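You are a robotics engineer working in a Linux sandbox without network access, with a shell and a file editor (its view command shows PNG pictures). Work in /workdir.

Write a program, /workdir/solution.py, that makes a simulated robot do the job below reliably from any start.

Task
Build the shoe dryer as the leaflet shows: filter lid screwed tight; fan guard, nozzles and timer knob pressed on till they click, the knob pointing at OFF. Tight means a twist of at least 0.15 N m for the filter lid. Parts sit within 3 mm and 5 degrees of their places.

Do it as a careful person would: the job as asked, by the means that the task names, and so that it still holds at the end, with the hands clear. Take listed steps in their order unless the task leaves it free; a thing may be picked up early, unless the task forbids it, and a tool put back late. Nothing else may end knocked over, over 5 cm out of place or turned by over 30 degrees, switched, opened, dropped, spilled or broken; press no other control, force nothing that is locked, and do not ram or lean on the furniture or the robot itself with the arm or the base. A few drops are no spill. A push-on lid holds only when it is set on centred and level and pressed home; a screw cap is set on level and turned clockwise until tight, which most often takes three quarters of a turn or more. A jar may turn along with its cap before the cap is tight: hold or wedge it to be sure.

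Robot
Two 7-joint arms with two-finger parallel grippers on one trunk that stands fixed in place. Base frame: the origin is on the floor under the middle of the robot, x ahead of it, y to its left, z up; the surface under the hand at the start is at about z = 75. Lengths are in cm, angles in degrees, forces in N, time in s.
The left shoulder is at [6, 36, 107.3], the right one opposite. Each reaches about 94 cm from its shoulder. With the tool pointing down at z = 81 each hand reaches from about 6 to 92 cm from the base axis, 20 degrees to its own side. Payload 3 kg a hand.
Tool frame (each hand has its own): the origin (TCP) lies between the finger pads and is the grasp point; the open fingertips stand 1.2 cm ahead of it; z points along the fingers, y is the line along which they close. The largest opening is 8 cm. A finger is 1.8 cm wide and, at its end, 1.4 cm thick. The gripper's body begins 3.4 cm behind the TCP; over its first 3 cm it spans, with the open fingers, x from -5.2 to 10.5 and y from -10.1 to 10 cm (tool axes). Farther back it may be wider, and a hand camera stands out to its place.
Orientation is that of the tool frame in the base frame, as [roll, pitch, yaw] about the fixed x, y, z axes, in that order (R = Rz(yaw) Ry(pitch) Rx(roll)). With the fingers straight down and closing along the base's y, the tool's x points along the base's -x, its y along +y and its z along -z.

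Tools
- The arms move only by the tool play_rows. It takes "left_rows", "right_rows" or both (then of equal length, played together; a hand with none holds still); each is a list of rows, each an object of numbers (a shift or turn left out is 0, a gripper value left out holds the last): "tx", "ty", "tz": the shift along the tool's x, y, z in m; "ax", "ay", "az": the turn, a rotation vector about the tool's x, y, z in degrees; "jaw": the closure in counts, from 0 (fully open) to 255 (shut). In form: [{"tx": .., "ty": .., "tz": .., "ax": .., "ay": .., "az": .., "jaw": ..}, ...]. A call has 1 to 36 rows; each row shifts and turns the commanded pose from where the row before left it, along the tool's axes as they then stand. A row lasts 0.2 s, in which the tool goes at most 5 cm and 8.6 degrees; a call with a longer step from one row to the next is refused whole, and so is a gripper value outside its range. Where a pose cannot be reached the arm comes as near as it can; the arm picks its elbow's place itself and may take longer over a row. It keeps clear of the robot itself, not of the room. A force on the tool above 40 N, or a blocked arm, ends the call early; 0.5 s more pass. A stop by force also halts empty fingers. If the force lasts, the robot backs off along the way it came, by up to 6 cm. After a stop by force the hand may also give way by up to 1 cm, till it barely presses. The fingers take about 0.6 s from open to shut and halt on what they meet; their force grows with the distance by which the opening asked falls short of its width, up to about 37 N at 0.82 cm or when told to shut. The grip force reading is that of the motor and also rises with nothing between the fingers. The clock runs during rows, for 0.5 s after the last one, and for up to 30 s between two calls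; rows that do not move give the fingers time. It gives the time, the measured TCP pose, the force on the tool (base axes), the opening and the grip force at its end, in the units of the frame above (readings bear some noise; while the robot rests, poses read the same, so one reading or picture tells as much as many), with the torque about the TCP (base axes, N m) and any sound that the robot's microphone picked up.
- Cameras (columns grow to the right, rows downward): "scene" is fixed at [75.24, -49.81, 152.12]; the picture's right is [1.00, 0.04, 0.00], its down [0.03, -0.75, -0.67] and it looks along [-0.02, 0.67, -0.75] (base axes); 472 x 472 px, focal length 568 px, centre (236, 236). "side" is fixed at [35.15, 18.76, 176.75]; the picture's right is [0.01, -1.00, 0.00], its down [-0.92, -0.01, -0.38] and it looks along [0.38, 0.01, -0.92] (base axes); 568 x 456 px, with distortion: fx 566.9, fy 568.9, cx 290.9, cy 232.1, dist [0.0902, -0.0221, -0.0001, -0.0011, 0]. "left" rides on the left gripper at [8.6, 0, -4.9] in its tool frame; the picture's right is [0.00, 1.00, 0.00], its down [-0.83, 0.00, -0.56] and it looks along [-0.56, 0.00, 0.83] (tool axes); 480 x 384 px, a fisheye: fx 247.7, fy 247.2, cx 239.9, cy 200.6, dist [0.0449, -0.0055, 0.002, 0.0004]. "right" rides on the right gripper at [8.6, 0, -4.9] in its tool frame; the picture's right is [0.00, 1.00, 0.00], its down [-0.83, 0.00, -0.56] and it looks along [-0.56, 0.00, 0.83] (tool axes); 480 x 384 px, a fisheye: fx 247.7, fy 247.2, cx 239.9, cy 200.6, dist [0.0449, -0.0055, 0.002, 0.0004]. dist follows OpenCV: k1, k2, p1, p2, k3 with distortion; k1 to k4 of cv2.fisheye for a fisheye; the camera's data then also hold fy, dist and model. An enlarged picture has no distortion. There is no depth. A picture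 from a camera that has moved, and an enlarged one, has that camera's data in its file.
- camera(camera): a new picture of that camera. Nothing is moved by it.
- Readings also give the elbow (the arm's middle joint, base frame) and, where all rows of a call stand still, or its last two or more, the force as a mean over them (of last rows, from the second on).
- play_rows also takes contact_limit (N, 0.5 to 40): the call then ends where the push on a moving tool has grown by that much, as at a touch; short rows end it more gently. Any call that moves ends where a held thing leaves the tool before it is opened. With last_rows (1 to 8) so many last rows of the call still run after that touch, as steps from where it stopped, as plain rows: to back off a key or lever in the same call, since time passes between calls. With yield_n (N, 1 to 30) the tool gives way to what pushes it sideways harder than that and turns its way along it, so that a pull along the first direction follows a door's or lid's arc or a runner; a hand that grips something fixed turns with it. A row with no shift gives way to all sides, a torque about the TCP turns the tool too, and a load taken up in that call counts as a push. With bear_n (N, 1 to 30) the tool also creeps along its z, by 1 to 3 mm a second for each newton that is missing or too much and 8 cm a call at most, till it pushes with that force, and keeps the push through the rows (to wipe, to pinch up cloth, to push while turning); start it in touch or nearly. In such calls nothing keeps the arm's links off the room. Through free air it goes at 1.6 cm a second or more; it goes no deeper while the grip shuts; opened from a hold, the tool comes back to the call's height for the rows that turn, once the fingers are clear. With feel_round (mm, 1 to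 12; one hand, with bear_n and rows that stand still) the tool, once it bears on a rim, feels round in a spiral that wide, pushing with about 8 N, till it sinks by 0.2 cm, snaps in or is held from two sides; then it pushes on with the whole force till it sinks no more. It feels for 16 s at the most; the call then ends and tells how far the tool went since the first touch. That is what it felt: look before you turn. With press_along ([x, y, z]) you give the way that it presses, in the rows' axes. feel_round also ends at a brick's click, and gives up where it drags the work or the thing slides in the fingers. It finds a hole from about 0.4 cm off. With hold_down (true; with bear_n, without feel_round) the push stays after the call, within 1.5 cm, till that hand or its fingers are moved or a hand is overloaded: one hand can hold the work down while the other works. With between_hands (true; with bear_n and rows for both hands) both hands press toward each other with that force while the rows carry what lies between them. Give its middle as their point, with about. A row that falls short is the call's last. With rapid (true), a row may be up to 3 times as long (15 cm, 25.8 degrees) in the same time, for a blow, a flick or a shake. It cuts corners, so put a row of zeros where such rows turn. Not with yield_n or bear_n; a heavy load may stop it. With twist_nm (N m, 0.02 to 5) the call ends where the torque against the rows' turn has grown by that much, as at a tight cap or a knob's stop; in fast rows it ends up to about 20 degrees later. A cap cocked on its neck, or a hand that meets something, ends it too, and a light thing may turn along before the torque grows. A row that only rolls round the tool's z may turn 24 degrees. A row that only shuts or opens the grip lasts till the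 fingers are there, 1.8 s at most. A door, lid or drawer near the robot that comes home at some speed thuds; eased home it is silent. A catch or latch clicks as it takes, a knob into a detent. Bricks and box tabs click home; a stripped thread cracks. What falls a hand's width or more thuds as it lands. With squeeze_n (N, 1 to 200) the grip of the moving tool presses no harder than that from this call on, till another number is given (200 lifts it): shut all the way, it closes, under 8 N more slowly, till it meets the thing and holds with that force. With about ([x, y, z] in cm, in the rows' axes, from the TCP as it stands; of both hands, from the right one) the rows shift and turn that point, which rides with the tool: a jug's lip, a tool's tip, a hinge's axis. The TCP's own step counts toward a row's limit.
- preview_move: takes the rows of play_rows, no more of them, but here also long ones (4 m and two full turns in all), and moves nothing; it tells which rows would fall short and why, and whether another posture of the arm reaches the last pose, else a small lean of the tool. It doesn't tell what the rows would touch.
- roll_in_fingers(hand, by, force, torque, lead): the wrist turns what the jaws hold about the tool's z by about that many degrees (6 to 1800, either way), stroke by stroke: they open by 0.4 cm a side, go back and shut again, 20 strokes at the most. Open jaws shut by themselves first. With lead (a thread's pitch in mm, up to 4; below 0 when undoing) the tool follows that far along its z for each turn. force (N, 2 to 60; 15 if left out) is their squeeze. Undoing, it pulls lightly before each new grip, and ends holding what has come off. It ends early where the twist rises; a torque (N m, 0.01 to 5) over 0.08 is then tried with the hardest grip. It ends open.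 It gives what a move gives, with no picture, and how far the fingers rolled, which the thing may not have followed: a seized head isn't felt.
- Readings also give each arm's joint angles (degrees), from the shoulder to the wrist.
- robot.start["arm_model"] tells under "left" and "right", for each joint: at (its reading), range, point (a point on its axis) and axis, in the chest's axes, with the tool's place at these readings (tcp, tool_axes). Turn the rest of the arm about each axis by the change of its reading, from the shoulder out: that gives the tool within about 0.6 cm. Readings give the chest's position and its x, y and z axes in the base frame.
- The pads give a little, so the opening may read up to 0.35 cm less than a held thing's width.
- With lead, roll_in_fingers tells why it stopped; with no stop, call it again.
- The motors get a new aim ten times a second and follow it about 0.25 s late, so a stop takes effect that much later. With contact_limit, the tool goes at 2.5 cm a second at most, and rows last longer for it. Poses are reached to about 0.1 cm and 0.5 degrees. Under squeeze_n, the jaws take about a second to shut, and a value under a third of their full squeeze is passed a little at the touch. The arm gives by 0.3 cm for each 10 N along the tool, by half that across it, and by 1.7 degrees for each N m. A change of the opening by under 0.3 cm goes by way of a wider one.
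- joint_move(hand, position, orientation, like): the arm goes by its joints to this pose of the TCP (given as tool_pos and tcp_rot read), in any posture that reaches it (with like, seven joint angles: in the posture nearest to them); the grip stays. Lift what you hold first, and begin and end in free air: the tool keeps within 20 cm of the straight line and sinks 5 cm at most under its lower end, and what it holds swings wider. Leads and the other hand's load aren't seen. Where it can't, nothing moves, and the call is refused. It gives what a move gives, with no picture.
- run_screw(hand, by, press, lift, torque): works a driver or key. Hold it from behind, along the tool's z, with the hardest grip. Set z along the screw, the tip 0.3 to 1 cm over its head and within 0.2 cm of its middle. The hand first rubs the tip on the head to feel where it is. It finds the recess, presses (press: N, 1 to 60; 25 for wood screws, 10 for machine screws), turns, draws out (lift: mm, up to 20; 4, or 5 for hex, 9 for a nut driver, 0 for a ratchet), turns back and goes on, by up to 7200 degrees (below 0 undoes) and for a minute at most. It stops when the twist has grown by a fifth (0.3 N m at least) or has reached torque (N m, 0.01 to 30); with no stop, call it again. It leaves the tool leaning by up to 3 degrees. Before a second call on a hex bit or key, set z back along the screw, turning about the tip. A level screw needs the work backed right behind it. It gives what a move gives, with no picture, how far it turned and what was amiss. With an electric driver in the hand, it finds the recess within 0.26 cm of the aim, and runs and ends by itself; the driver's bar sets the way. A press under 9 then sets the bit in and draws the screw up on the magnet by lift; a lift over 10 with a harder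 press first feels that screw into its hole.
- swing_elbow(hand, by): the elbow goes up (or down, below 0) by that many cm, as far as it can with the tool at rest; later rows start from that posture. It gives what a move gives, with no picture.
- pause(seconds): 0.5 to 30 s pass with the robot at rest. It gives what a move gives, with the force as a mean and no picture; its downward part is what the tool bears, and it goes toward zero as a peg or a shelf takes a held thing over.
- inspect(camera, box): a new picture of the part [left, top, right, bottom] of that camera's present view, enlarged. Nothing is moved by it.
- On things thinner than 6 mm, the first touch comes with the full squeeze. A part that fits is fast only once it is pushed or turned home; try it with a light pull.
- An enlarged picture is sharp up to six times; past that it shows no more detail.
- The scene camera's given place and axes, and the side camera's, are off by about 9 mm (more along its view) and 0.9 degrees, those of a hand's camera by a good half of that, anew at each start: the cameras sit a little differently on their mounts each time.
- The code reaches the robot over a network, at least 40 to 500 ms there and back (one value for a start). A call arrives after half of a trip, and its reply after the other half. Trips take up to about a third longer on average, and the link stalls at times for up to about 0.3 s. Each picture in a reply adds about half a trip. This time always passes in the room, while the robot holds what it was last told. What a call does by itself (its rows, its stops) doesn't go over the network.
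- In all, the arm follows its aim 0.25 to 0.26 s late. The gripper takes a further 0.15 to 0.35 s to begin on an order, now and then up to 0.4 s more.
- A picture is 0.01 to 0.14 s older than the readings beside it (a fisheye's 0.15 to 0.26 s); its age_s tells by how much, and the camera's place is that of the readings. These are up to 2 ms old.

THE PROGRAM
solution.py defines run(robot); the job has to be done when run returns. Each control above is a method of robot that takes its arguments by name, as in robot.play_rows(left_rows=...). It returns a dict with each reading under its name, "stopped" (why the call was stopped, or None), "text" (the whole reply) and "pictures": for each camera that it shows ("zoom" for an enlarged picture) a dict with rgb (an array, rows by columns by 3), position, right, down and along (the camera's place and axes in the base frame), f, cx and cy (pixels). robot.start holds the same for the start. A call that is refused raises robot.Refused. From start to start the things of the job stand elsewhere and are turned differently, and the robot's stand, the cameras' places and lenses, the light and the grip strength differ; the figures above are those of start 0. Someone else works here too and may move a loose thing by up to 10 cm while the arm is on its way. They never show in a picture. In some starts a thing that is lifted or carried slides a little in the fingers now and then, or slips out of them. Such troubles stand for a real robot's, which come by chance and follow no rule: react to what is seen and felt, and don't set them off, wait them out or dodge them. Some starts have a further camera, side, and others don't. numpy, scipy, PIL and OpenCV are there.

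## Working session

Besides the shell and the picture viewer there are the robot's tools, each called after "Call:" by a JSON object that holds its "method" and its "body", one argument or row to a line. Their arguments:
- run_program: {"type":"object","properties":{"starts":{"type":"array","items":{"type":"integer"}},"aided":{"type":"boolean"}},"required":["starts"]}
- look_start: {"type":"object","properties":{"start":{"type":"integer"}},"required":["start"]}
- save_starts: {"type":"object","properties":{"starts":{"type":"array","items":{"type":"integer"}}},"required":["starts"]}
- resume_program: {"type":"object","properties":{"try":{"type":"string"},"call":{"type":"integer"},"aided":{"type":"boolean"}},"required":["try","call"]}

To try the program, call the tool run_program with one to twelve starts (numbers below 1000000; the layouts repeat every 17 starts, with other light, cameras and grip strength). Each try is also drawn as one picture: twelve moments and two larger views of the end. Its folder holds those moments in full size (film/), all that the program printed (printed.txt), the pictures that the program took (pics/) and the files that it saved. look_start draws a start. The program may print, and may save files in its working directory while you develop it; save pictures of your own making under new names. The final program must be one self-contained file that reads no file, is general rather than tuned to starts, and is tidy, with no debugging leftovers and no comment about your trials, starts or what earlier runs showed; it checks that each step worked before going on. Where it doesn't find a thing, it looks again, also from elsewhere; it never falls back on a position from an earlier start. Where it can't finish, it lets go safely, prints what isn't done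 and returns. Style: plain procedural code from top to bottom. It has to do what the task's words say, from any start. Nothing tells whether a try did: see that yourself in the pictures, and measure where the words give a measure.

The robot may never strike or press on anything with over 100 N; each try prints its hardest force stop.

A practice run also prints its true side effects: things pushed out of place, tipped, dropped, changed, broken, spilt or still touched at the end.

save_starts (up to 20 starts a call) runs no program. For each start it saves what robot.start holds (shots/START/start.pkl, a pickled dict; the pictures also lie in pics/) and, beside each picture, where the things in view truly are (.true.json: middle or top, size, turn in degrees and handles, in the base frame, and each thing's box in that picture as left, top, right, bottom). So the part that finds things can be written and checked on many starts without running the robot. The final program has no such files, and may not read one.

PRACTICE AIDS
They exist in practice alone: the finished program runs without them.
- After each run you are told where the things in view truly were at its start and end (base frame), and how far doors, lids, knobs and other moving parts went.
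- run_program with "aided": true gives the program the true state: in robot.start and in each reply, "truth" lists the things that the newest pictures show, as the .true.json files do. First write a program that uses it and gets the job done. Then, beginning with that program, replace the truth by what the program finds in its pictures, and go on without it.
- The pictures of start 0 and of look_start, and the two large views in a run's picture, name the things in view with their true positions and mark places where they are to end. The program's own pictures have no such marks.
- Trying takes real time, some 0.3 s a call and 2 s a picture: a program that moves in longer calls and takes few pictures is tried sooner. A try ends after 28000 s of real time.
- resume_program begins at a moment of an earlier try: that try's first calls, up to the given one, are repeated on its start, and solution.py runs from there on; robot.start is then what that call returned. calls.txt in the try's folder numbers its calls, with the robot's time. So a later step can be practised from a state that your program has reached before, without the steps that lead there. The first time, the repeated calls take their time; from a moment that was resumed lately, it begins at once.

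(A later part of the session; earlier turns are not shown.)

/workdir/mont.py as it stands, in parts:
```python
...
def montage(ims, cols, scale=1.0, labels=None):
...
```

```bash
cd /workdir; ls; cat lib0.py; cat vis0.py; cat e6.py; cat mont.py
```

```text
e1.py
e2.py
e3.py
e4.py
e5.py
e6.py
lib0.py
mont.py
pics
runs
shots
solution.py
start0
tmp
vis0.py
import numpy as np, cv2, pickle
from scipy.spatial.transform import Rotation as Rot
np.set_printoptions(precision=3, suppress=True, linewidth=160)
class S: pass
def upd(r):
    if 'left_tool_pos' in r: S.r = r
    return r
def pose(h):
    return np.array(S.r[h+'_tool_pos'],float), Rot.from_euler('xyz', S.r[h+'_tcp_rot'], degrees=True).as_matrix()
def ori(yaw=0., tilt=0.):
    return (Rot.from_euler('z', yaw, degrees=True)*Rot.from_euler('y', -tilt, degrees=True)).as_matrix() @ np.diag([-1.,1,-1])
def rows_to(p0,R0,p1,R1,step=4.0,turn=8.0):
    rv = Rot.from_matrix(R0.T@R1).as_rotvec(degrees=True)
    n = max(1,int(np.ceil(max(np.linalg.norm(p1-p0)/step, np.linalg.norm(rv)/turn))))
    rows=[]; R=R0
    for i in range(n):
        t = R.T@(p1-p0)/n/100; a=rv/n
        rows.append(dict(tx=t[0],ty=t[1],tz=t[2],ax=a[0],ay=a[1],az=a[2]))
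        R = R@Rot.from_rotvec(a,degrees=True).as_matrix()
    return [{k:float(v) for k,v in r.items()} for r in rows]
def goto(h,p,R=None,step=4.0,jaw=None,**kw):
    p0,R0=pose(h)
    if R is None: R=R0
    p=np.array(p,float)
    rows=rows_to(p0,R0,p,R,step)
    if jaw is not None: rows[0]['jaw']=jaw
    for i in range(0,len(rows),36):
        r=upd(S.robot.play_rows(**{h+'_rows':rows[i:i+36]},**kw))
        if r['stopped']: break
    q,Q=pose(h)
    print('goto',h,p,'err',q-p,Rot.from_matrix(Q@R.T).as_rotvec(degrees=True),'F',r[h+'_contact_force'],'stop',r['stopped'],'t',r['clock'],list(r.get('pictures',{})))
    return r
def project(pic,P):
    P=np.atleast_2d(P)-pic['position']
    x,y,z=P@pic['right'],P@pic['down'],P@pic['along']
    if pic.get('model')=='fisheye':
        r=np.hypot(x,y)+1e-9; th=np.arctan2(r,z); k=pic['dist']
        d=th*(1+k[0]*th**2+k[1]*th**4+k[2]*th**6+k[3]*th**8)
        return np.c_[pic['cx']+pic['f']*d*x/r, pic['cy']+pic['fy']*d*y/r]
    return np.c_[pic['cx']+pic['f']*x/z, pic['cy']+pic['f']*y/z]
def cam(h):
    r=S.robot.camera(camera=h); return r['pictures'][h]
def zoom(h,pic,P,half=40):
    u,v=project(pic,P)[0]
    r=S.robot.inspect(camera=h,box=[float(u-half),float(v-half*.8),float(u+half),float(v+half*.8)])
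    return r['pictures']['zoom']
STD=('stop','clock','left_','right_','chest','left joints','right joints')
def extra(r): return [l for l in r['text'].split('\n') if not l.startswith(STD)]
def play(h,rows,tag='',**kw):
    r=upd(S.robot.play_rows(**{h+'_rows':rows},**kw))
    if tag: print(tag,r[h+'_tool_pos'],r[h+'_tcp_rot'],'F',r[h+'_contact_force'],'T',r[h+'_torque'],'open',r[h+'_opening'],r[h+'_gripper_force'],(r['stopped'] or '')[:70],extra(r),r['clock'])
    return r
def mv(h,p,R=None,step=4.0,tag='',jaw=None,**kw):
    p0,R0=pose(h)
    if R is None: R=R0
    rows=rows_to(p0,R0,np.array(p,float),R,step)
    if jaw is not None: rows[0]['jaw']=jaw
    for i in range(0,len(rows),35):
        r=play(h,rows[i:i+35],tag,**kw)
        if r['stopped']: break
    return r
def settle(h,p,R,tol=0.06):
    for k in range(6):
        q,Q=pose(h); e=np.linalg.norm((q-p)[:2]); a=np.linalg.norm(Rot.from_matrix(Q@R.T).as_rotvec(degrees=True))
        if e<tol and a<0.3 and abs(q[2]-p[2])<0.15: break
        mv(h,q+(p-q)*(1 if k==0 else .6),R)
    q,Q=pose(h); print('  settled',k,q-p,a)
def jaw_for(w): return float(np.clip(255*(1-w/8.0),0,255))
def shot(h,half=60,P=None):
    pic=cam(h)
    if half: zoom(h,pic,pose(h)[0] if P is None else P,half)
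def pick(h,xy,z,R,w,sq=15,up=90):
    p=np.r_[xy,z]
    mv(h,[xy[0],xy[1],max(up,pose(h)[0][2])],R,jaw=jaw_for(w)); mv(h,p+[0,0,4],R); settle(h,p+[0,0,4],R,0.15)
    mv(h,p,R,step=1,contact_limit=6,tag='down'); settle(h,p,R,0.1)
    play(h,[{'jaw':255}],'grip',squeeze_n=sq)
    mv(h,p+[0,0,3],R,step=1.5); mv(h,[xy[0],xy[1],up],R,tag='lifted')
import numpy as np, cv2, pickle
from scipy.spatial.transform import Rotation as Rot
from scipy.optimize import least_squares
from scipy.ndimage import map_coordinates
np.set_printoptions(precision=3, suppress=True, linewidth=160)
def camframe(pic,cal):
    A=np.c_[pic['right'],pic['down'],pic['along']]
    return pic['position']+A@cal[:3], A@Rot.from_rotvec(cal[3:],degrees=True).as_matrix()
def project(pic,P,cal=np.zeros(6)):
    o,A=camframe(pic,cal)
    x,y,z=((np.atleast_2d(P)-o)@A).T
    if pic.get('model')=='fisheye':
        r=np.hypot(x,y)+1e-9; th=np.arctan2(r,z); k=pic['dist']
        d=th*(1+k[0]*th**2+k[1]*th**4+k[2]*th**6+k[3]*th**8)
        return np.c_[pic['cx']+pic['f']*d*x/r, pic['cy']+pic['fy']*d*y/r]
    return np.c_[pic['cx']+pic['f']*x/z, pic['cy']+pic['f']*y/z]
def ray(pic,uv,cal=np.zeros(6)):
    o,A=camframe(pic,cal); uv=np.atleast_2d(uv).astype(float)
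    x=(uv[:,0]-pic['cx'])/pic['f']; y=(uv[:,1]-pic['cy'])/pic.get('fy',pic['f'])
    if pic.get('model')=='fisheye':
        d=np.hypot(x,y)+1e-9; th=d.copy(); k=pic['dist']
        for _ in range(10): th=d/(1+k[0]*th**2+k[1]*th**4+k[2]*th**6+k[3]*th**8)
        v=np.c_[np.sin(th)*x/d,np.sin(th)*y/d,np.cos(th)]
    else:
        v=np.c_[x,y,np.ones_like(x)]; v/=np.linalg.norm(v,axis=1)[:,None]
    return o, v@A.T
def onplane(pic,uv,z,cal=np.zeros(6)):
    o,v=ray(pic,uv,cal); return o+v*((z-o[2])/v[:,2])[:,None]
def tri(obs):
    A=np.zeros((3,3)); b=np.zeros(3)
    for pic,uv,cal in obs:
        o,v=ray(pic,uv,cal); M=np.eye(3)-np.outer(v[0],v[0]); A+=M; b+=M@o
    return np.linalg.solve(A,b)
def snap(h,tag,scene=False):
    upd(S.robot.pause(seconds=0.5))
    pic=cam(h); pic['hand']=h; pic['p'],pic['R']=pose(h); pic['tag']=tag; pic['r']={k:v for k,v in S.r.items() if k not in('pictures','text')}; S.data.append(pic)
    if scene:
        q=cam('scene'); q['tag']='scene'; q['r']=pic['r']; S.data.append(q)
def view(T,yaw,roll,d,tilt=0):
    R=ori(yaw,tilt)@Rot.from_euler('x',roll,degrees=True).as_matrix()
    dirn=R@np.array([-np.sin(np.radians(22)),0,np.cos(np.radians(22))])
    return np.array(T)-d*dirn-R@[8.6,0,-4.9], R
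def run(robot):
    S.robot=robot; S.r=robot.start; S.data=[]
    b=[t for t in robot.start['truth'] if t['name']=='dryer base'][0]['centre']; T=[b[0],b[1],80.6]
    mv('right',[48,-36,108],ori(0,0))
    h='left'
    mv(h,[66,22,108],ori(0,0)); snap(h,'V1')
    for k,(yaw,roll,d) in enumerate([(-50,20,25),(-10,-22,24),(55,-20,25),(10,22,24)]):
        mv(h,*view(T,yaw,roll,d)); snap(h,'C%d'%k,k==0)
    mv(h,[68,48,102],ori(0,0)); snap(h,'L',True)
    mv(h,[50,45,106],ori(0,0))
    h='right'
    mv(h,[68,-8,102],ori(10,0)); snap(h,'R',True)
    T[1]-=6; T[0]-=2
    for k,(yaw,roll,d,t) in enumerate([(0,-26,28,0),(75,0,28,22),(40,20,29,22)]):
        p,R=view(T,yaw,roll,d,t); mv(h,p,R,tag=str(p)); snap(h,'D%d'%k)
    pickle.dump(S.data,open('data.pkl','wb'))
import sys, cv2, numpy as np
def montage(ims, cols, scale=1.0, labels=None):
    ims=[cv2.resize(i,None,fx=scale,fy=scale,interpolation=cv2.INTER_CUBIC if scale>1 else cv2.INTER_AREA) if scale!=1 else i for i in ims]
    h=max(i.shape[0] for i in ims); w=max(i.shape[1] for i in ims)
    rows=(len(ims)+cols-1)//cols
    M=np.zeros((rows*h,cols*w,3),np.uint8)
    for k,i in enumerate(ims):
        r,c=divmod(k,cols); M[r*h:r*h+i.shape[0],c*w:c*w+i.shape[1]]=i
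        if labels: cv2.putText(M,labels[k],(c*w+3,r*h+14),0,0.45,(0,255,255),1)
    return M
if __name__=='__main__':
    out,cols,scale=sys.argv[1],int(sys.argv[2]),float(sys.argv[3])
    fs=sys.argv[4:]
    cv2.imwrite(out,montage([cv2.imread(f) for f in fs],cols,scale,[f[-32:] for f in fs]))
```

```bash
cd /workdir; ls runs runs/008_start1 runs/008_start1/pics shots/1 shots/1/pics tmp; cat shots/1/pics/*scene.true.json | head -c 5000
```

```text
runs:
002_start0
003_start0
004_start0
005_start0
006_start0
007_start0
008_start1
008_start10
008_start11
008_start15
008_start3
008_start4
008_start6
008_start8

runs/008_start1:
calls.txt
data.pkl
film
film.png
pics
printed.txt
solution.py

runs/008_start1/pics:
000_left.json
000_left.png
000_right.json
000_right.png
000_scene.json
000_scene.png
000_side.json
000_side.png
004_left.json
004_left.png
008_left.json
008_left.png
009_scene.json
009_scene.png
012_left.json
012_left.png
016_left.json
016_left.png
020_left.json
020_left.png
023_left.json
023_left.png
024_scene.json
024_scene.png
029_right.json
029_right.png
030_scene.json
030_scene.png
033_right.json
033_right.png
037_right.json
037_right.png
040_right.json
040_right.png

shots/1:
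pics
start.pkl

shots/1/pics:
000_left.json
000_left.png
000_left.true.json
000_right.json
000_right.png
000_right.true.json
000_scene.json
000_scene.png
000_scene.true.json
000_side.json
000_side.png
000_side.true.json

tmp:
P.pkl
P3.pkl
P4.pkl
a.png
b.png
ba2.py
ba3.py
ba4.py
ba_base.py
lay.py
ov.py
top.py
{"time_s": 0.0, "things": [{"name": "dryer base", "centre": [74.8, 20.0, 80.0], "size": [33.0, 21.0, 10.0], "yaw": -93.0, "tilt": 0, "foot_top_z": [75.0, 85.0], "box": [169, 166, 325, 330]}, {"name": "air tube", "centre": [82.4, 49.6, 83.0], "size": [2.6, 2.6, 15.0], "yaw": -95.0, "tilt": 0, "foot_top_z": [75.5, 90.5], "box": [235, 85, 249, 145]}, {"name": "drip collar", "centre": [75.3, 54.8, 76.3], "size": [5.6, 5.3, 1.7], "yaw": -95.0, "tilt": 0, "foot_top_z": [75.5, 77.2], "box": [190, 128, 217, 149]}, {"name": "air tube", "centre": [85.8, -9.5, 83.0], "size": [2.6, 2.6, 15.0], "yaw": -94.0, "tilt": 0, "foot_top_z": [75.5, 90.5], "box": [353, 304, 389, 377]}, {"name": "drip collar", "centre": [78.6, -4.3, 76.3], "size": [5.6, 5.3, 1.7], "yaw": -94.0, "tilt": 0, "foot_top_z": [75.5, 77.2], "box": [283, 337, 322, 374]}, {"name": "air tube", "centre": [82.9, 55.8, 83.0], "size": [2.6, 2.6, 15.0], "yaw": -95.0, "tilt": 0, "foot_top_z": [75.5, 90.5], "box": [231, 70, 244, 129]}, {"name": "drip collar", "centre": [74.6, 45.6, 76.3], "size": [5.6, 5.3, 1.7], "yaw": -95.0, "tilt": 0, "foot_top_z": [75.5, 77.2], "box": [195, 152, 222, 174]}, {"name": "air tube", "centre": [85.4, -15.6, 83.0], "size": [2.6, 2.6, 15.0], "yaw": -94.0, "tilt": 0, "foot_top_z": [75.5, 90.5], "box": [367, 343, 406, 416]}, {"name": "drip collar", "centre": [78.0, -13.5, 76.3], "size": [5.6, 5.3, 1.7], "yaw": -94.0, "tilt": 0, "foot_top_z": [75.5, 77.2], "box": [298, 389, 340, 432]}, {"name": "fan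 wheel", "centre": [59.7, 46.8, 76.2], "size": [4.4, 4.2, 1.4], "yaw": -95.0, "tilt": 0, "foot_top_z": [75.5, 76.9], "box": [125, 161, 147, 179]}, {"name": "air filter", "centre": [63.8, -3.3, 77.0], "size": [4.4, 4.2, 3.0], "yaw": -94.0, "tilt": 0, "foot_top_z": [75.5, 78.5], "box": [187, 347, 218, 384]}, {"name": "nozzle", "centre": [67.3, 55.4, 78.2], "size": [3.9, 3.9, 5.4], "yaw": -95.0, "tilt": 0, "foot_top_z": [75.5, 80.9], "box": [156, 121, 175, 148]}, {"name": "nozzle", "centre": [70.7, -3.8, 78.2], "size": [3.9, 3.9, 5.4], "yaw": -94.0, "tilt": 0, "foot_top_z": [75.5, 80.9], "box": [236, 337, 264, 376]}, {"name": "nozzle", "centre": [66.6, 46.2, 78.2], "size": [3.9, 3.9, 5.4], "yaw": -95.0, "tilt": 0, "foot_top_z": [75.5, 80.9], "box": [159, 146, 179, 175]}, {"name": "nozzle", "centre": [70.0, -12.9, 78.2], "size": [3.9, 3.9, 5.4], "yaw": -94.0, "tilt": 0, "foot_top_z": [75.5, 80.9], "box": [247, 392, 277, 433]}, {"name": "fan guard", "centre": [60.5, 55.9, 76.9], "size": [5.8, 5.7, 2.8], "yaw": -95.0, "tilt": 0, "foot_top_z": [75.5, 78.3], "box": [119, 128, 148, 154]}]}
```

```bash
cd /workdir; python3 mont.py tmp/a.png 4 1 runs/008_start1/pics/{004,008,012,016,020,023}_left.png runs/008_start1/pics/{029,033,037,040}_right.png runs/008_start1/pics/000_left.png runs/008_start1/pics/000_right.png; python3 mont.py tmp/b.png 3 1.3 runs/008_start1/pics/{009,024,030}_scene.png
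```

```text
(no output)
```

View /workdir/tmp/a.png

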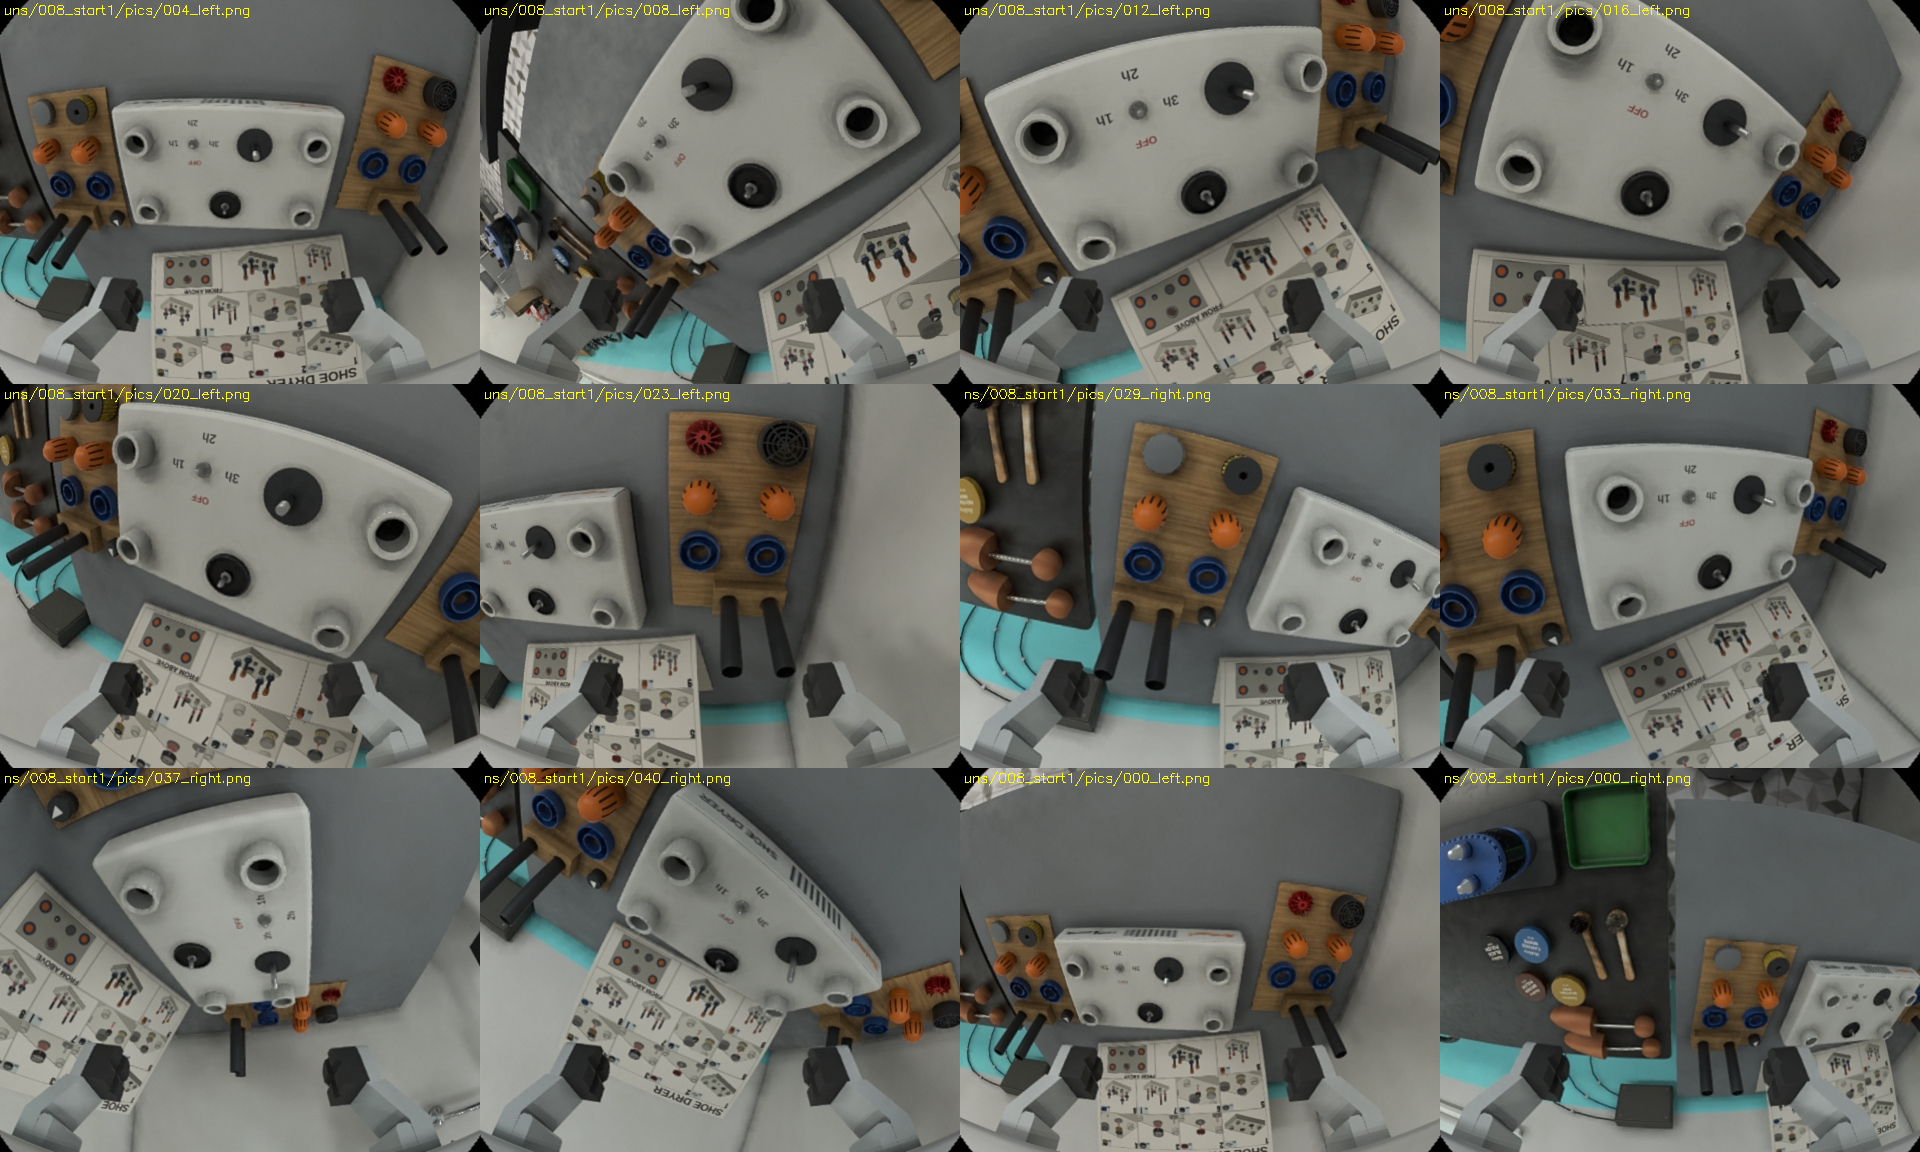

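View /workdir/tmp/b.png

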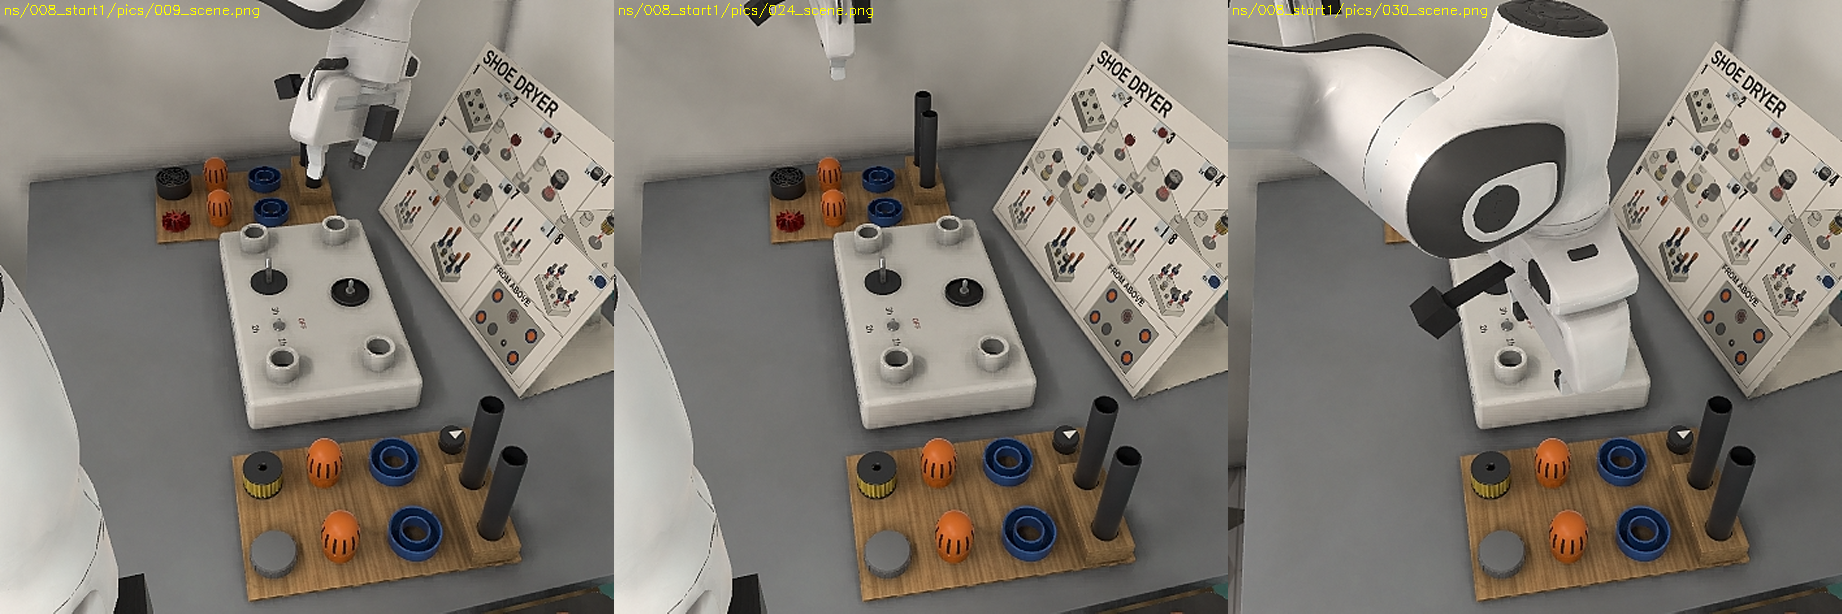

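```bash
cd /workdir; python3 mont.py tmp/a.png 4 1 runs/008_start{1,3,4,6,8,10,11,15}/pics/004_left.png runs/008_start{3,4,6,8}/pics/023_left.png runs/008_start{10,11,15,6}/pics/029_right.png; cat tmp/ba4.py | head -120
```

```text
import sys; sys.path.insert(0,'/workdir')
from vis0 import *
from mont import montage
import scipy.sparse as sp
D=pickle.load(open('runs/005_start0/data.pkl','rb'))
for d in D: d['g']=cv2.GaussianBlur(d['rgb'].astype(np.float32),(0,0),0.8)
P0=pickle.load(open('tmp/P.pkl','rb'))
P=dict(x=76.68,y=19.2,yaw=.64,top=80.6,su=5.8,sv=12.25,sri=1.33,szi=2.2,sro=1.98,szo=2.4,wu=5.2,wr=2.55,wz=.55,fu=-5.0,fv=4.0,fr=2.5,fz=.3,ku=-5.0,kv=-4.5,kr=0.8,kz=.15,
  tray=75.5,whx=55.1,why=45.,whr=2.15,whh=1.4,hubr=.72,holer=.3,gx=55.1,gy=54.2,gr=2.9,gh=2.8,gr2=2.8,cx=70.,cy=45.,cr=2.8,ch=1.7,cri=1.4,chi=1.7,
  fix=63.9,fiy=-6.3,fir=2.2,fih=3.,lx=65.02,ly=-15.43,lr=2.4,lh=1.4,lr2=2.25,nx=62.,ny=45.,nr=1.65,tx=77.5,ty=49.5,tr=1.3,th=15.,knx=84.7,kny=-1.8,knr=1.4,knh=2.0)
for h in 'lr':
    for i in range(6): P[h+str(i)]=P0[h+str(i)]
    pass
P3=pickle.load(open('tmp/P3.pkl','rb'))
for h in 'lr':
    for i in range(6): P[h+str(i)]=P3[h+str(i)]
    P[h+'1']+=-0.13; P[h+'2']+=0.19
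if len(sys.argv)>1 and sys.argv[1]=='cont': P.update(pickle.load(open('tmp/P3.pkl','rb')))
names=list(P); x=np.array([P[n] for n in names])
def circles(P):
    c,s=np.cos(np.radians(P['yaw'])),np.sin(np.radians(P['yaw']))
    W=lambda u,v,z: np.array([P['x']+c*u-s*v,P['y']+s*u+c*v,P['top']+z])
    T=lambda a,b,z: np.array([P[a],P[b],P['tray']+z])
    L=[]
    for a in (1,-1):
        for b in (1,-1):
            L.append((W(a*P['su'],b*P['sv'],P['szi']),P['sri'],'inner'))
    L.append((W(P['fu'],P['fv'],P['fz']),P['fr'],'all'))
    L.append((W(P['wu'],0,0),P['wr'],'near'))
    L.append((W(P['wu'],0,P['wz']),P['wr'],'far'))
    L.append((W(P['ku'],P['kv'],0),P['kr'],'near'))
    L.append((W(P['ku'],P['kv'],P['kz']),P['kr'],'far'))
    L+=[(T('whx','why',0),P['whr'],'near'),(T('whx','why',P['whh']),P['holer'],'all'),
        (T('gx','gy',0),P['gr'],'near'),(T('gx','gy',P['gh']),P['gr2'],'far'),
        (T('cx','cy',0),P['cr'],'near'),(T('cx','cy',P['ch']),P['cr'],'far'),
        (T('fix','fiy',0),P['fir'],'near'),(T('fix','fiy',P['fih']),P['fir'],'far'),
        (T('lx','ly',0),P['lr'],'near'),(T('lx','ly',P['lh']),P['lr2'],'far'),
        (T('nx','ny',0),P['nr'],'near'),(T('tx','ty',P['th']),P['tr'],'far'),
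        (T('knx','kny',0),P['knr'],'near'),(T('knx','kny',P['knh']),P['knr'],'far')]
    return L
ang=np.arange(48)*2*np.pi/48
U=np.c_[np.cos(ang),np.sin(ang),0*ang]
def cal(P,d): return np.array([P[d['hand'][0]+str(i)] for i in range(6)])
use=[i for i,d in enumerate(D) if 'model' not in d]
def measure(P,rng):
    M=[]
    for i in use:
        d=D[i]; o,_=camframe(d,cal(P,d))
        for k,(c,r,mode) in enumerate(circles(P)):
            X=c+r*U; v=o-c; el=np.degrees(np.arctan2(v[2],np.hypot(*v[:2]))); f=U@(v*[1,1,0])/np.hypot(*v[:2])
            ok=np.ones(48,bool); lim=r/np.hypot(*v[:2])
            if mode=='near': ok=f>lim+0.3
            if mode=='far': ok=f<lim-0.3
            if mode=='inner' and el<50: ok=f<-0.0
            if el<35 and mode=='inner': continue
            if (X-o)[0]@d['along']<3: continue
            uv=project(d,X,cal(P,d)); t=np.roll(uv,-1,0)-np.roll(uv,1,0); n=np.c_[t[:,1],-t[:,0]]; n/=np.linalg.norm(n,axis=1)[:,None]
            sc=d['f']/np.linalg.norm(v); R=max(2.,rng*sc); s=np.arange(-R,R+.01,0.25)
            if sc<35: continue
            H,Wd=d['g'].shape[:2]
            ok&=(uv[:,0]>R+3)&(uv[:,0]<Wd-R-3)&(uv[:,1]>R+3)&(uv[:,1]<H-R-3)
            if ok.sum()<8: continue
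            q=uv[ok,None]+s[None,:,None]*n[ok,None]
            prof=np.stack([map_coordinates(d['g'][...,ch],[q[...,1]-.5,q[...,0]-.5],order=1) for ch in range(3)],-1)
            g=np.linalg.norm(np.gradient(cv2.GaussianBlur(prof,(9,1),2),axis=1),axis=2); j=g.argmax(1); good=(j>0)&(j<len(s)-1)&(g.max(1)>0.7)
            j=np.clip(j,1,len(s)-2); a=np.arange(len(j))
            dj=0.5*(g[a,j-1]-g[a,j+1])/(g[a,j-1]-2*g[a,j]+g[a,j+1]-1e-9)
            e=uv[ok]+(s[j]+0.25*dj)[:,None]*n[ok]
            if good.sum()>5: M.append((i,k,np.where(ok)[0][good],e[good],n[ok][good],sc))
    return M
def res(x,M,split=False):
    P=dict(zip(names,x)); C=circles(P); out=[]
    for i,k,idx,e,n,sc in M:
        uv=project(D[i],C[k][0]+C[k][1]*U[idx],cal(P,D[i]))
        out.append(np.sum((uv-e)*n,1)/sc*10)
    return out if split else np.concatenate(out+[(x-x0)*0.1]+[np.full(300,(P['tray']-75.5)*3),np.full(300,(P['top']-80.6)*3)])
if __name__=='__main__':
  x0=x.copy()
  for rng in (0.25,0.18,0.12,0.08):
    M=measure(dict(zip(names,x)),rng)
    s=least_squares(res,x,args=(M,),loss='cauchy',f_scale=rng*1.5,max_nfev=12); x=s.x
    print(rng,len(s.fun),np.median(np.abs(s.fun)))
  P=dict(zip(names,x)); print({k:round(float(v),3) for k,v in P.items()})
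  pickle.dump(P,open('tmp/P4.pkl','wb'))
  print(' | '.join(f"{i},{k}:{len(r)} {np.median(np.abs(r)):.2f}" for (i,k,idx,e,n,sc),r in zip(M,res(x,M,True))))[ WARN:0@0.052] global loadsave.cpp:275 findDecoder imread_('runs/008_start10/pics/004_left.png'): can't open/read file: check file path/integrity
Traceback (most recent call last):
  File "/workdir/mont.py", line 14, in <module>
    cv2.imwrite(out,montage([cv2.imread(f) for f in fs],cols,scale,[f[-32:] for f in fs]))
                    ~~~~~~~^^^^^^^^^^^^^^^^^^^^^^^^^^^^^^^^^^^^^^^^^^^^^^^^^^^^^^^^^^^^^^
  File "/workdir/mont.py", line 4, in montage
    h=max(i.shape[0] for i in ims); w=max(i.shape[1] for i in ims)
  File "/workdir/mont.py", line 4, in <genexpr>
    h=max(i.shape[0] for i in ims); w=max(i.shape[1] for i in ims)
          ^^^^^^^
AttributeError: 'NoneType' object has no attribute 'shape'
```

View /workdir/tmp/a.png

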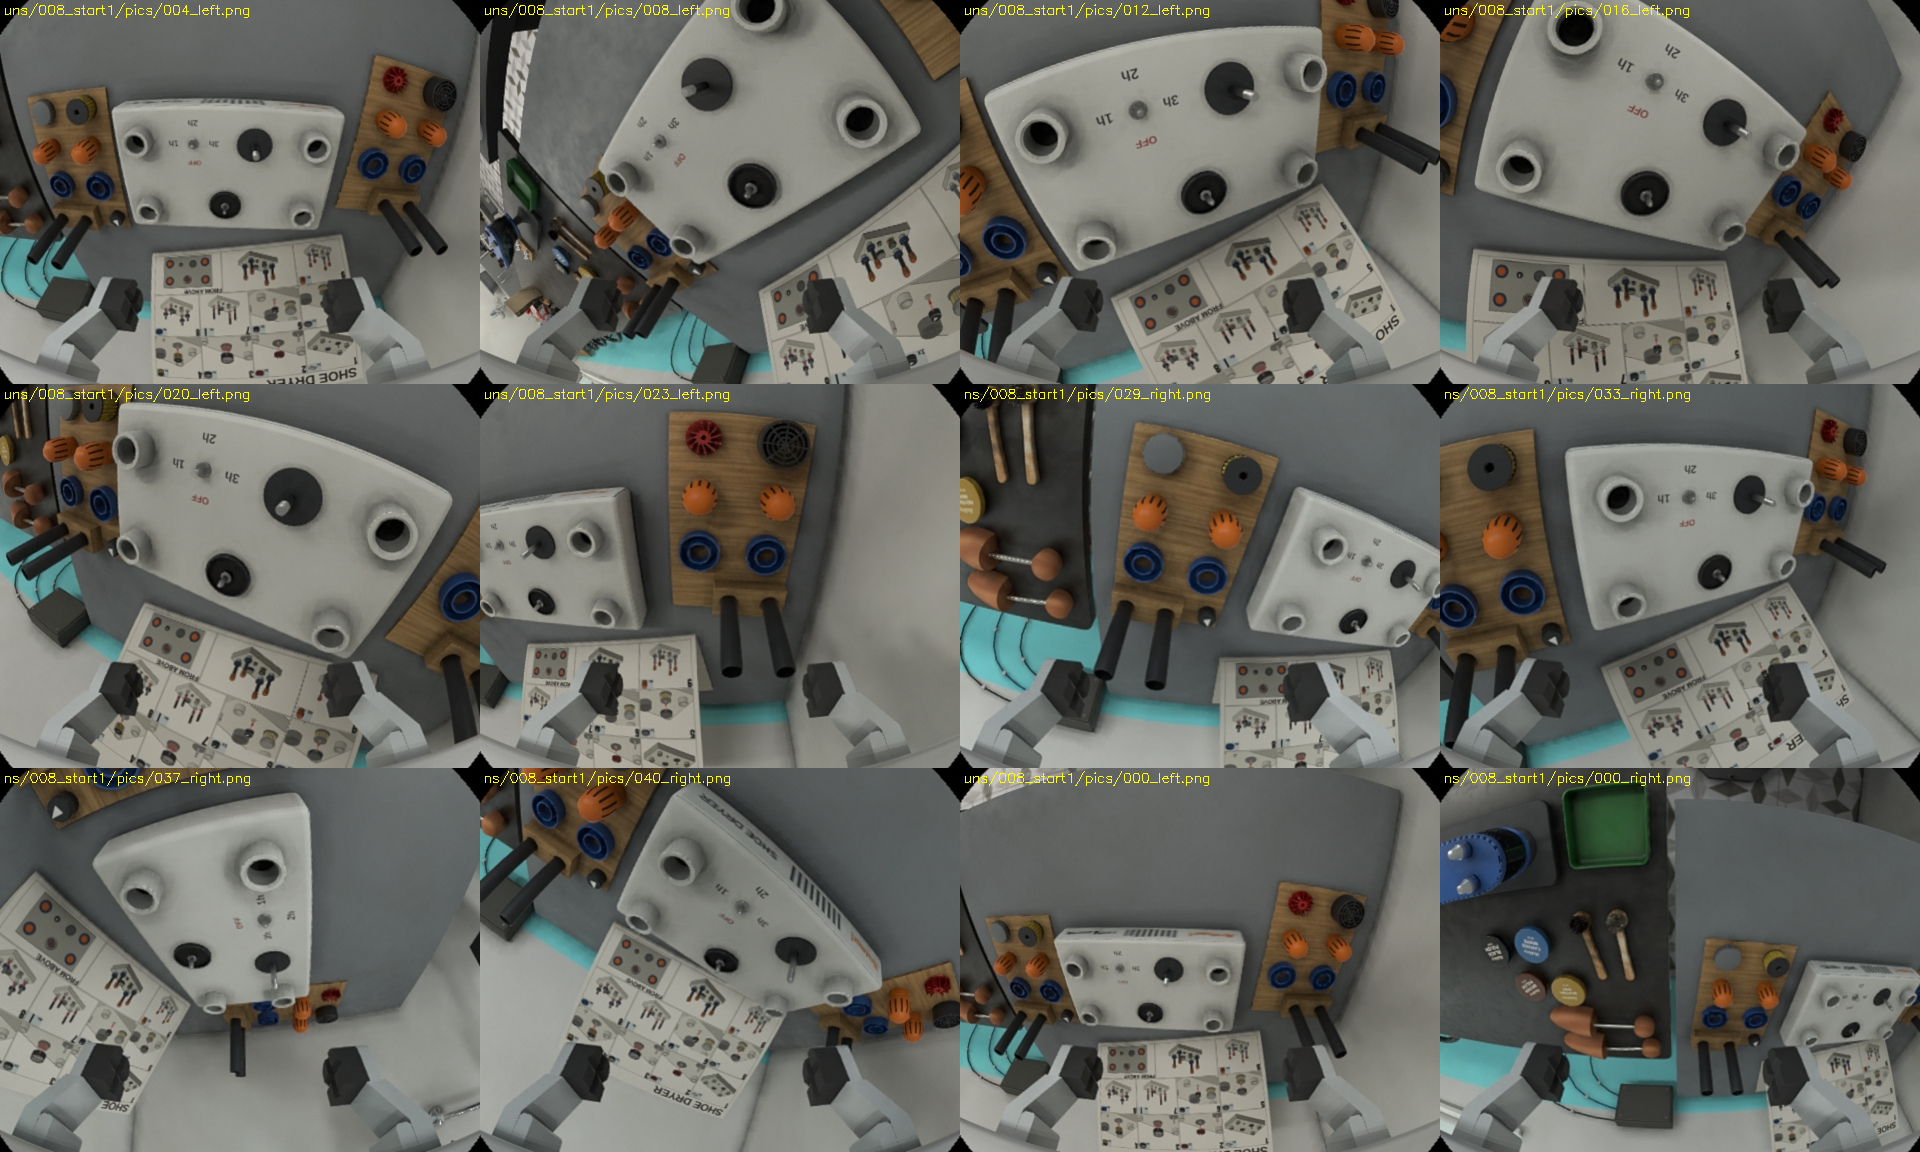

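```bash
cd /workdir; cat > tmp/v1.py <<'E'
import sys; sys.path.insert(0,'/workdir')
import pickle, cv2
from mont import montage
ims=[];lab=[]
for s in (3,4,6,8,10,11,15):
    D=pickle.load(open(f'runs/008_start{s}/data.pkl','rb'))
    for d in D:
        if d['tag'] in ('V1',) or (d['tag']=='R' and s in (4,6,10)) or (d['tag']=='L' and s in (8,15)): ims.append(d['rgb'][...,::-1].copy()); lab.append(f"{s} {d['tag']}")
cv2.imwrite('tmp/a.png',montage(ims,4,1,lab))
print({k:(v if k not in('rgb','r') else '') for k,v in D[0].items()}); print(D[0]['r'].keys())
st=pickle.load(open('shots/1/start.pkl','rb')); print(st.keys()); print(st['arm_model']['left']); print(st['text'][:1500])
E
python3 tmp/v1.py
```

```text
{'position': array([ 57.35,  22.07, 112.94]), 'right': array([-0.0011,  1.    ,  0.    ]), 'down': array([0.8265, 0.0009, 0.5629]), 'along': array([ 5.629e-01,  7.000e-04, -8.265e-01]), 'f': 247.7, 'cx': 239.9, 'cy': 200.6, 'fy': 247.2, 'dist': array([ 0.0449, -0.0055,  0.002 ,  0.0004]), 'model': 'fisheye', 'age_s': 0.194, 'rgb': '', 'hand': 'left', 'p': array([ 65.94,  22.05, 107.99]), 'R': array([[-1.00000000e+00, -1.22464680e-16, -1.49975978e-32],
       [-1.22464680e-16,  1.00000000e+00,  1.22464680e-16],
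       [ 0.00000000e+00,  1.22464680e-16, -1.00000000e+00]]), 'tag': 'V1', 'r': ''}
dict_keys(['stopped', 'clock', 'left_tool_pos', 'left_tcp_rot', 'left_contact_force', 'left_mean force', 'left_torque', 'left_opening', 'left_gripper_force', 'left_joint angles', 'left_elbow', 'right_tool_pos', 'right_tcp_rot', 'right_contact_force', 'right_mean force', 'right_torque', 'right_opening', 'right_gripper_force', 'right_joint angles', 'right_elbow', 'chest position', 'chest axes', 'truth'])
dict_keys(['stopped', 'text', 'clock', 'left_tool_pos', 'left_tcp_rot', 'left_contact_force', 'left_torque', 'left_opening', 'left_gripper_force', 'left_joint angles', 'left_elbow', 'right_tool_pos', 'right_tcp_rot', 'right_contact_force', 'right_torque', 'right_opening', 'right_gripper_force', 'right_joint angles', 'right_elbow', 'chest position', 'chest axes', 'pictures', 'arm_model'])
{'at': [4.02, -9.9, 3.49, 125.56, 0.66, 64.32, 7.17], 'range': [[-164.0, 164.0], [-99.0, 99.0], [-164.0, 164.0], [6.0, 174.0], [-164.0, 164.0], [-33.0, 179.0], [-209.0, 119.0]], 'point': [[6.0, 36.0, 0.0], [6.0, 36.0, 0.0], [0.58, 36.38, 31.13], [8.64, 35.31, 32.55], [46.51, 30.45, 23.34], [46.51, 30.45, 23.34], [55.24, 29.35, 12.64]], 'axis': [[0.0, 0.0, -1.0], [0.0701, 0.9975, 0.0], [0.1714, -0.0121, -0.9851], [0.1298, 0.9915, 0.0105], [-0.8942, 0.1125, 0.4333], [0.1248, 0.9922, 0.0], [-0.0001, 0.0, 1.0]], 'slides': [False, False, False, False, False, False, False], 'tcp': [55.24, 29.35, 2.64], 'tool_axes': [[-1.0, 0.0001, -0.0001], [0.0001, 1.0, 0.0], [0.0001, 0.0, -1.0]]}
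clock: 0.0
left_tool_pos: [55.24, 29.35, 109.93]
left_tcp_rot: [180.0, 0.0, 180.0]
left_contact_force: [0.2, -0.1, -0.1]
left_torque: [0.0, 0.0, 0.01]
left_opening: 7.98
left_gripper_force: 0.0
left_joint angles: [4.0, -9.9, 3.5, 125.6, 0.7, 64.3, 7.2]
left_elbow: [8.75, 35.27, 139.78]
right_tool_pos: [47.89, -21.71, 109.33]
right_tcp_rot: [180.0, 0.0, 180.0]
right_contact_force: [0.7, 0.5, 0.3]
right_torque: [0.02, 0.02, -0.01]
right_opening: 8.01
right_gripper_force: 0.1
right_joint angles: [9.6, -19.4, 8.6, 135.7, 3.2, 63.5, 16.3]
right_elbow: [3.03, -35.11, 139.73]
chest position: [-0.01, 0.01, 107.29]
chest axes: [[1.0, 0.0, 0.0], [0.0, 1.0, 0.0], [0.0, 0.0, 1.0]]
```

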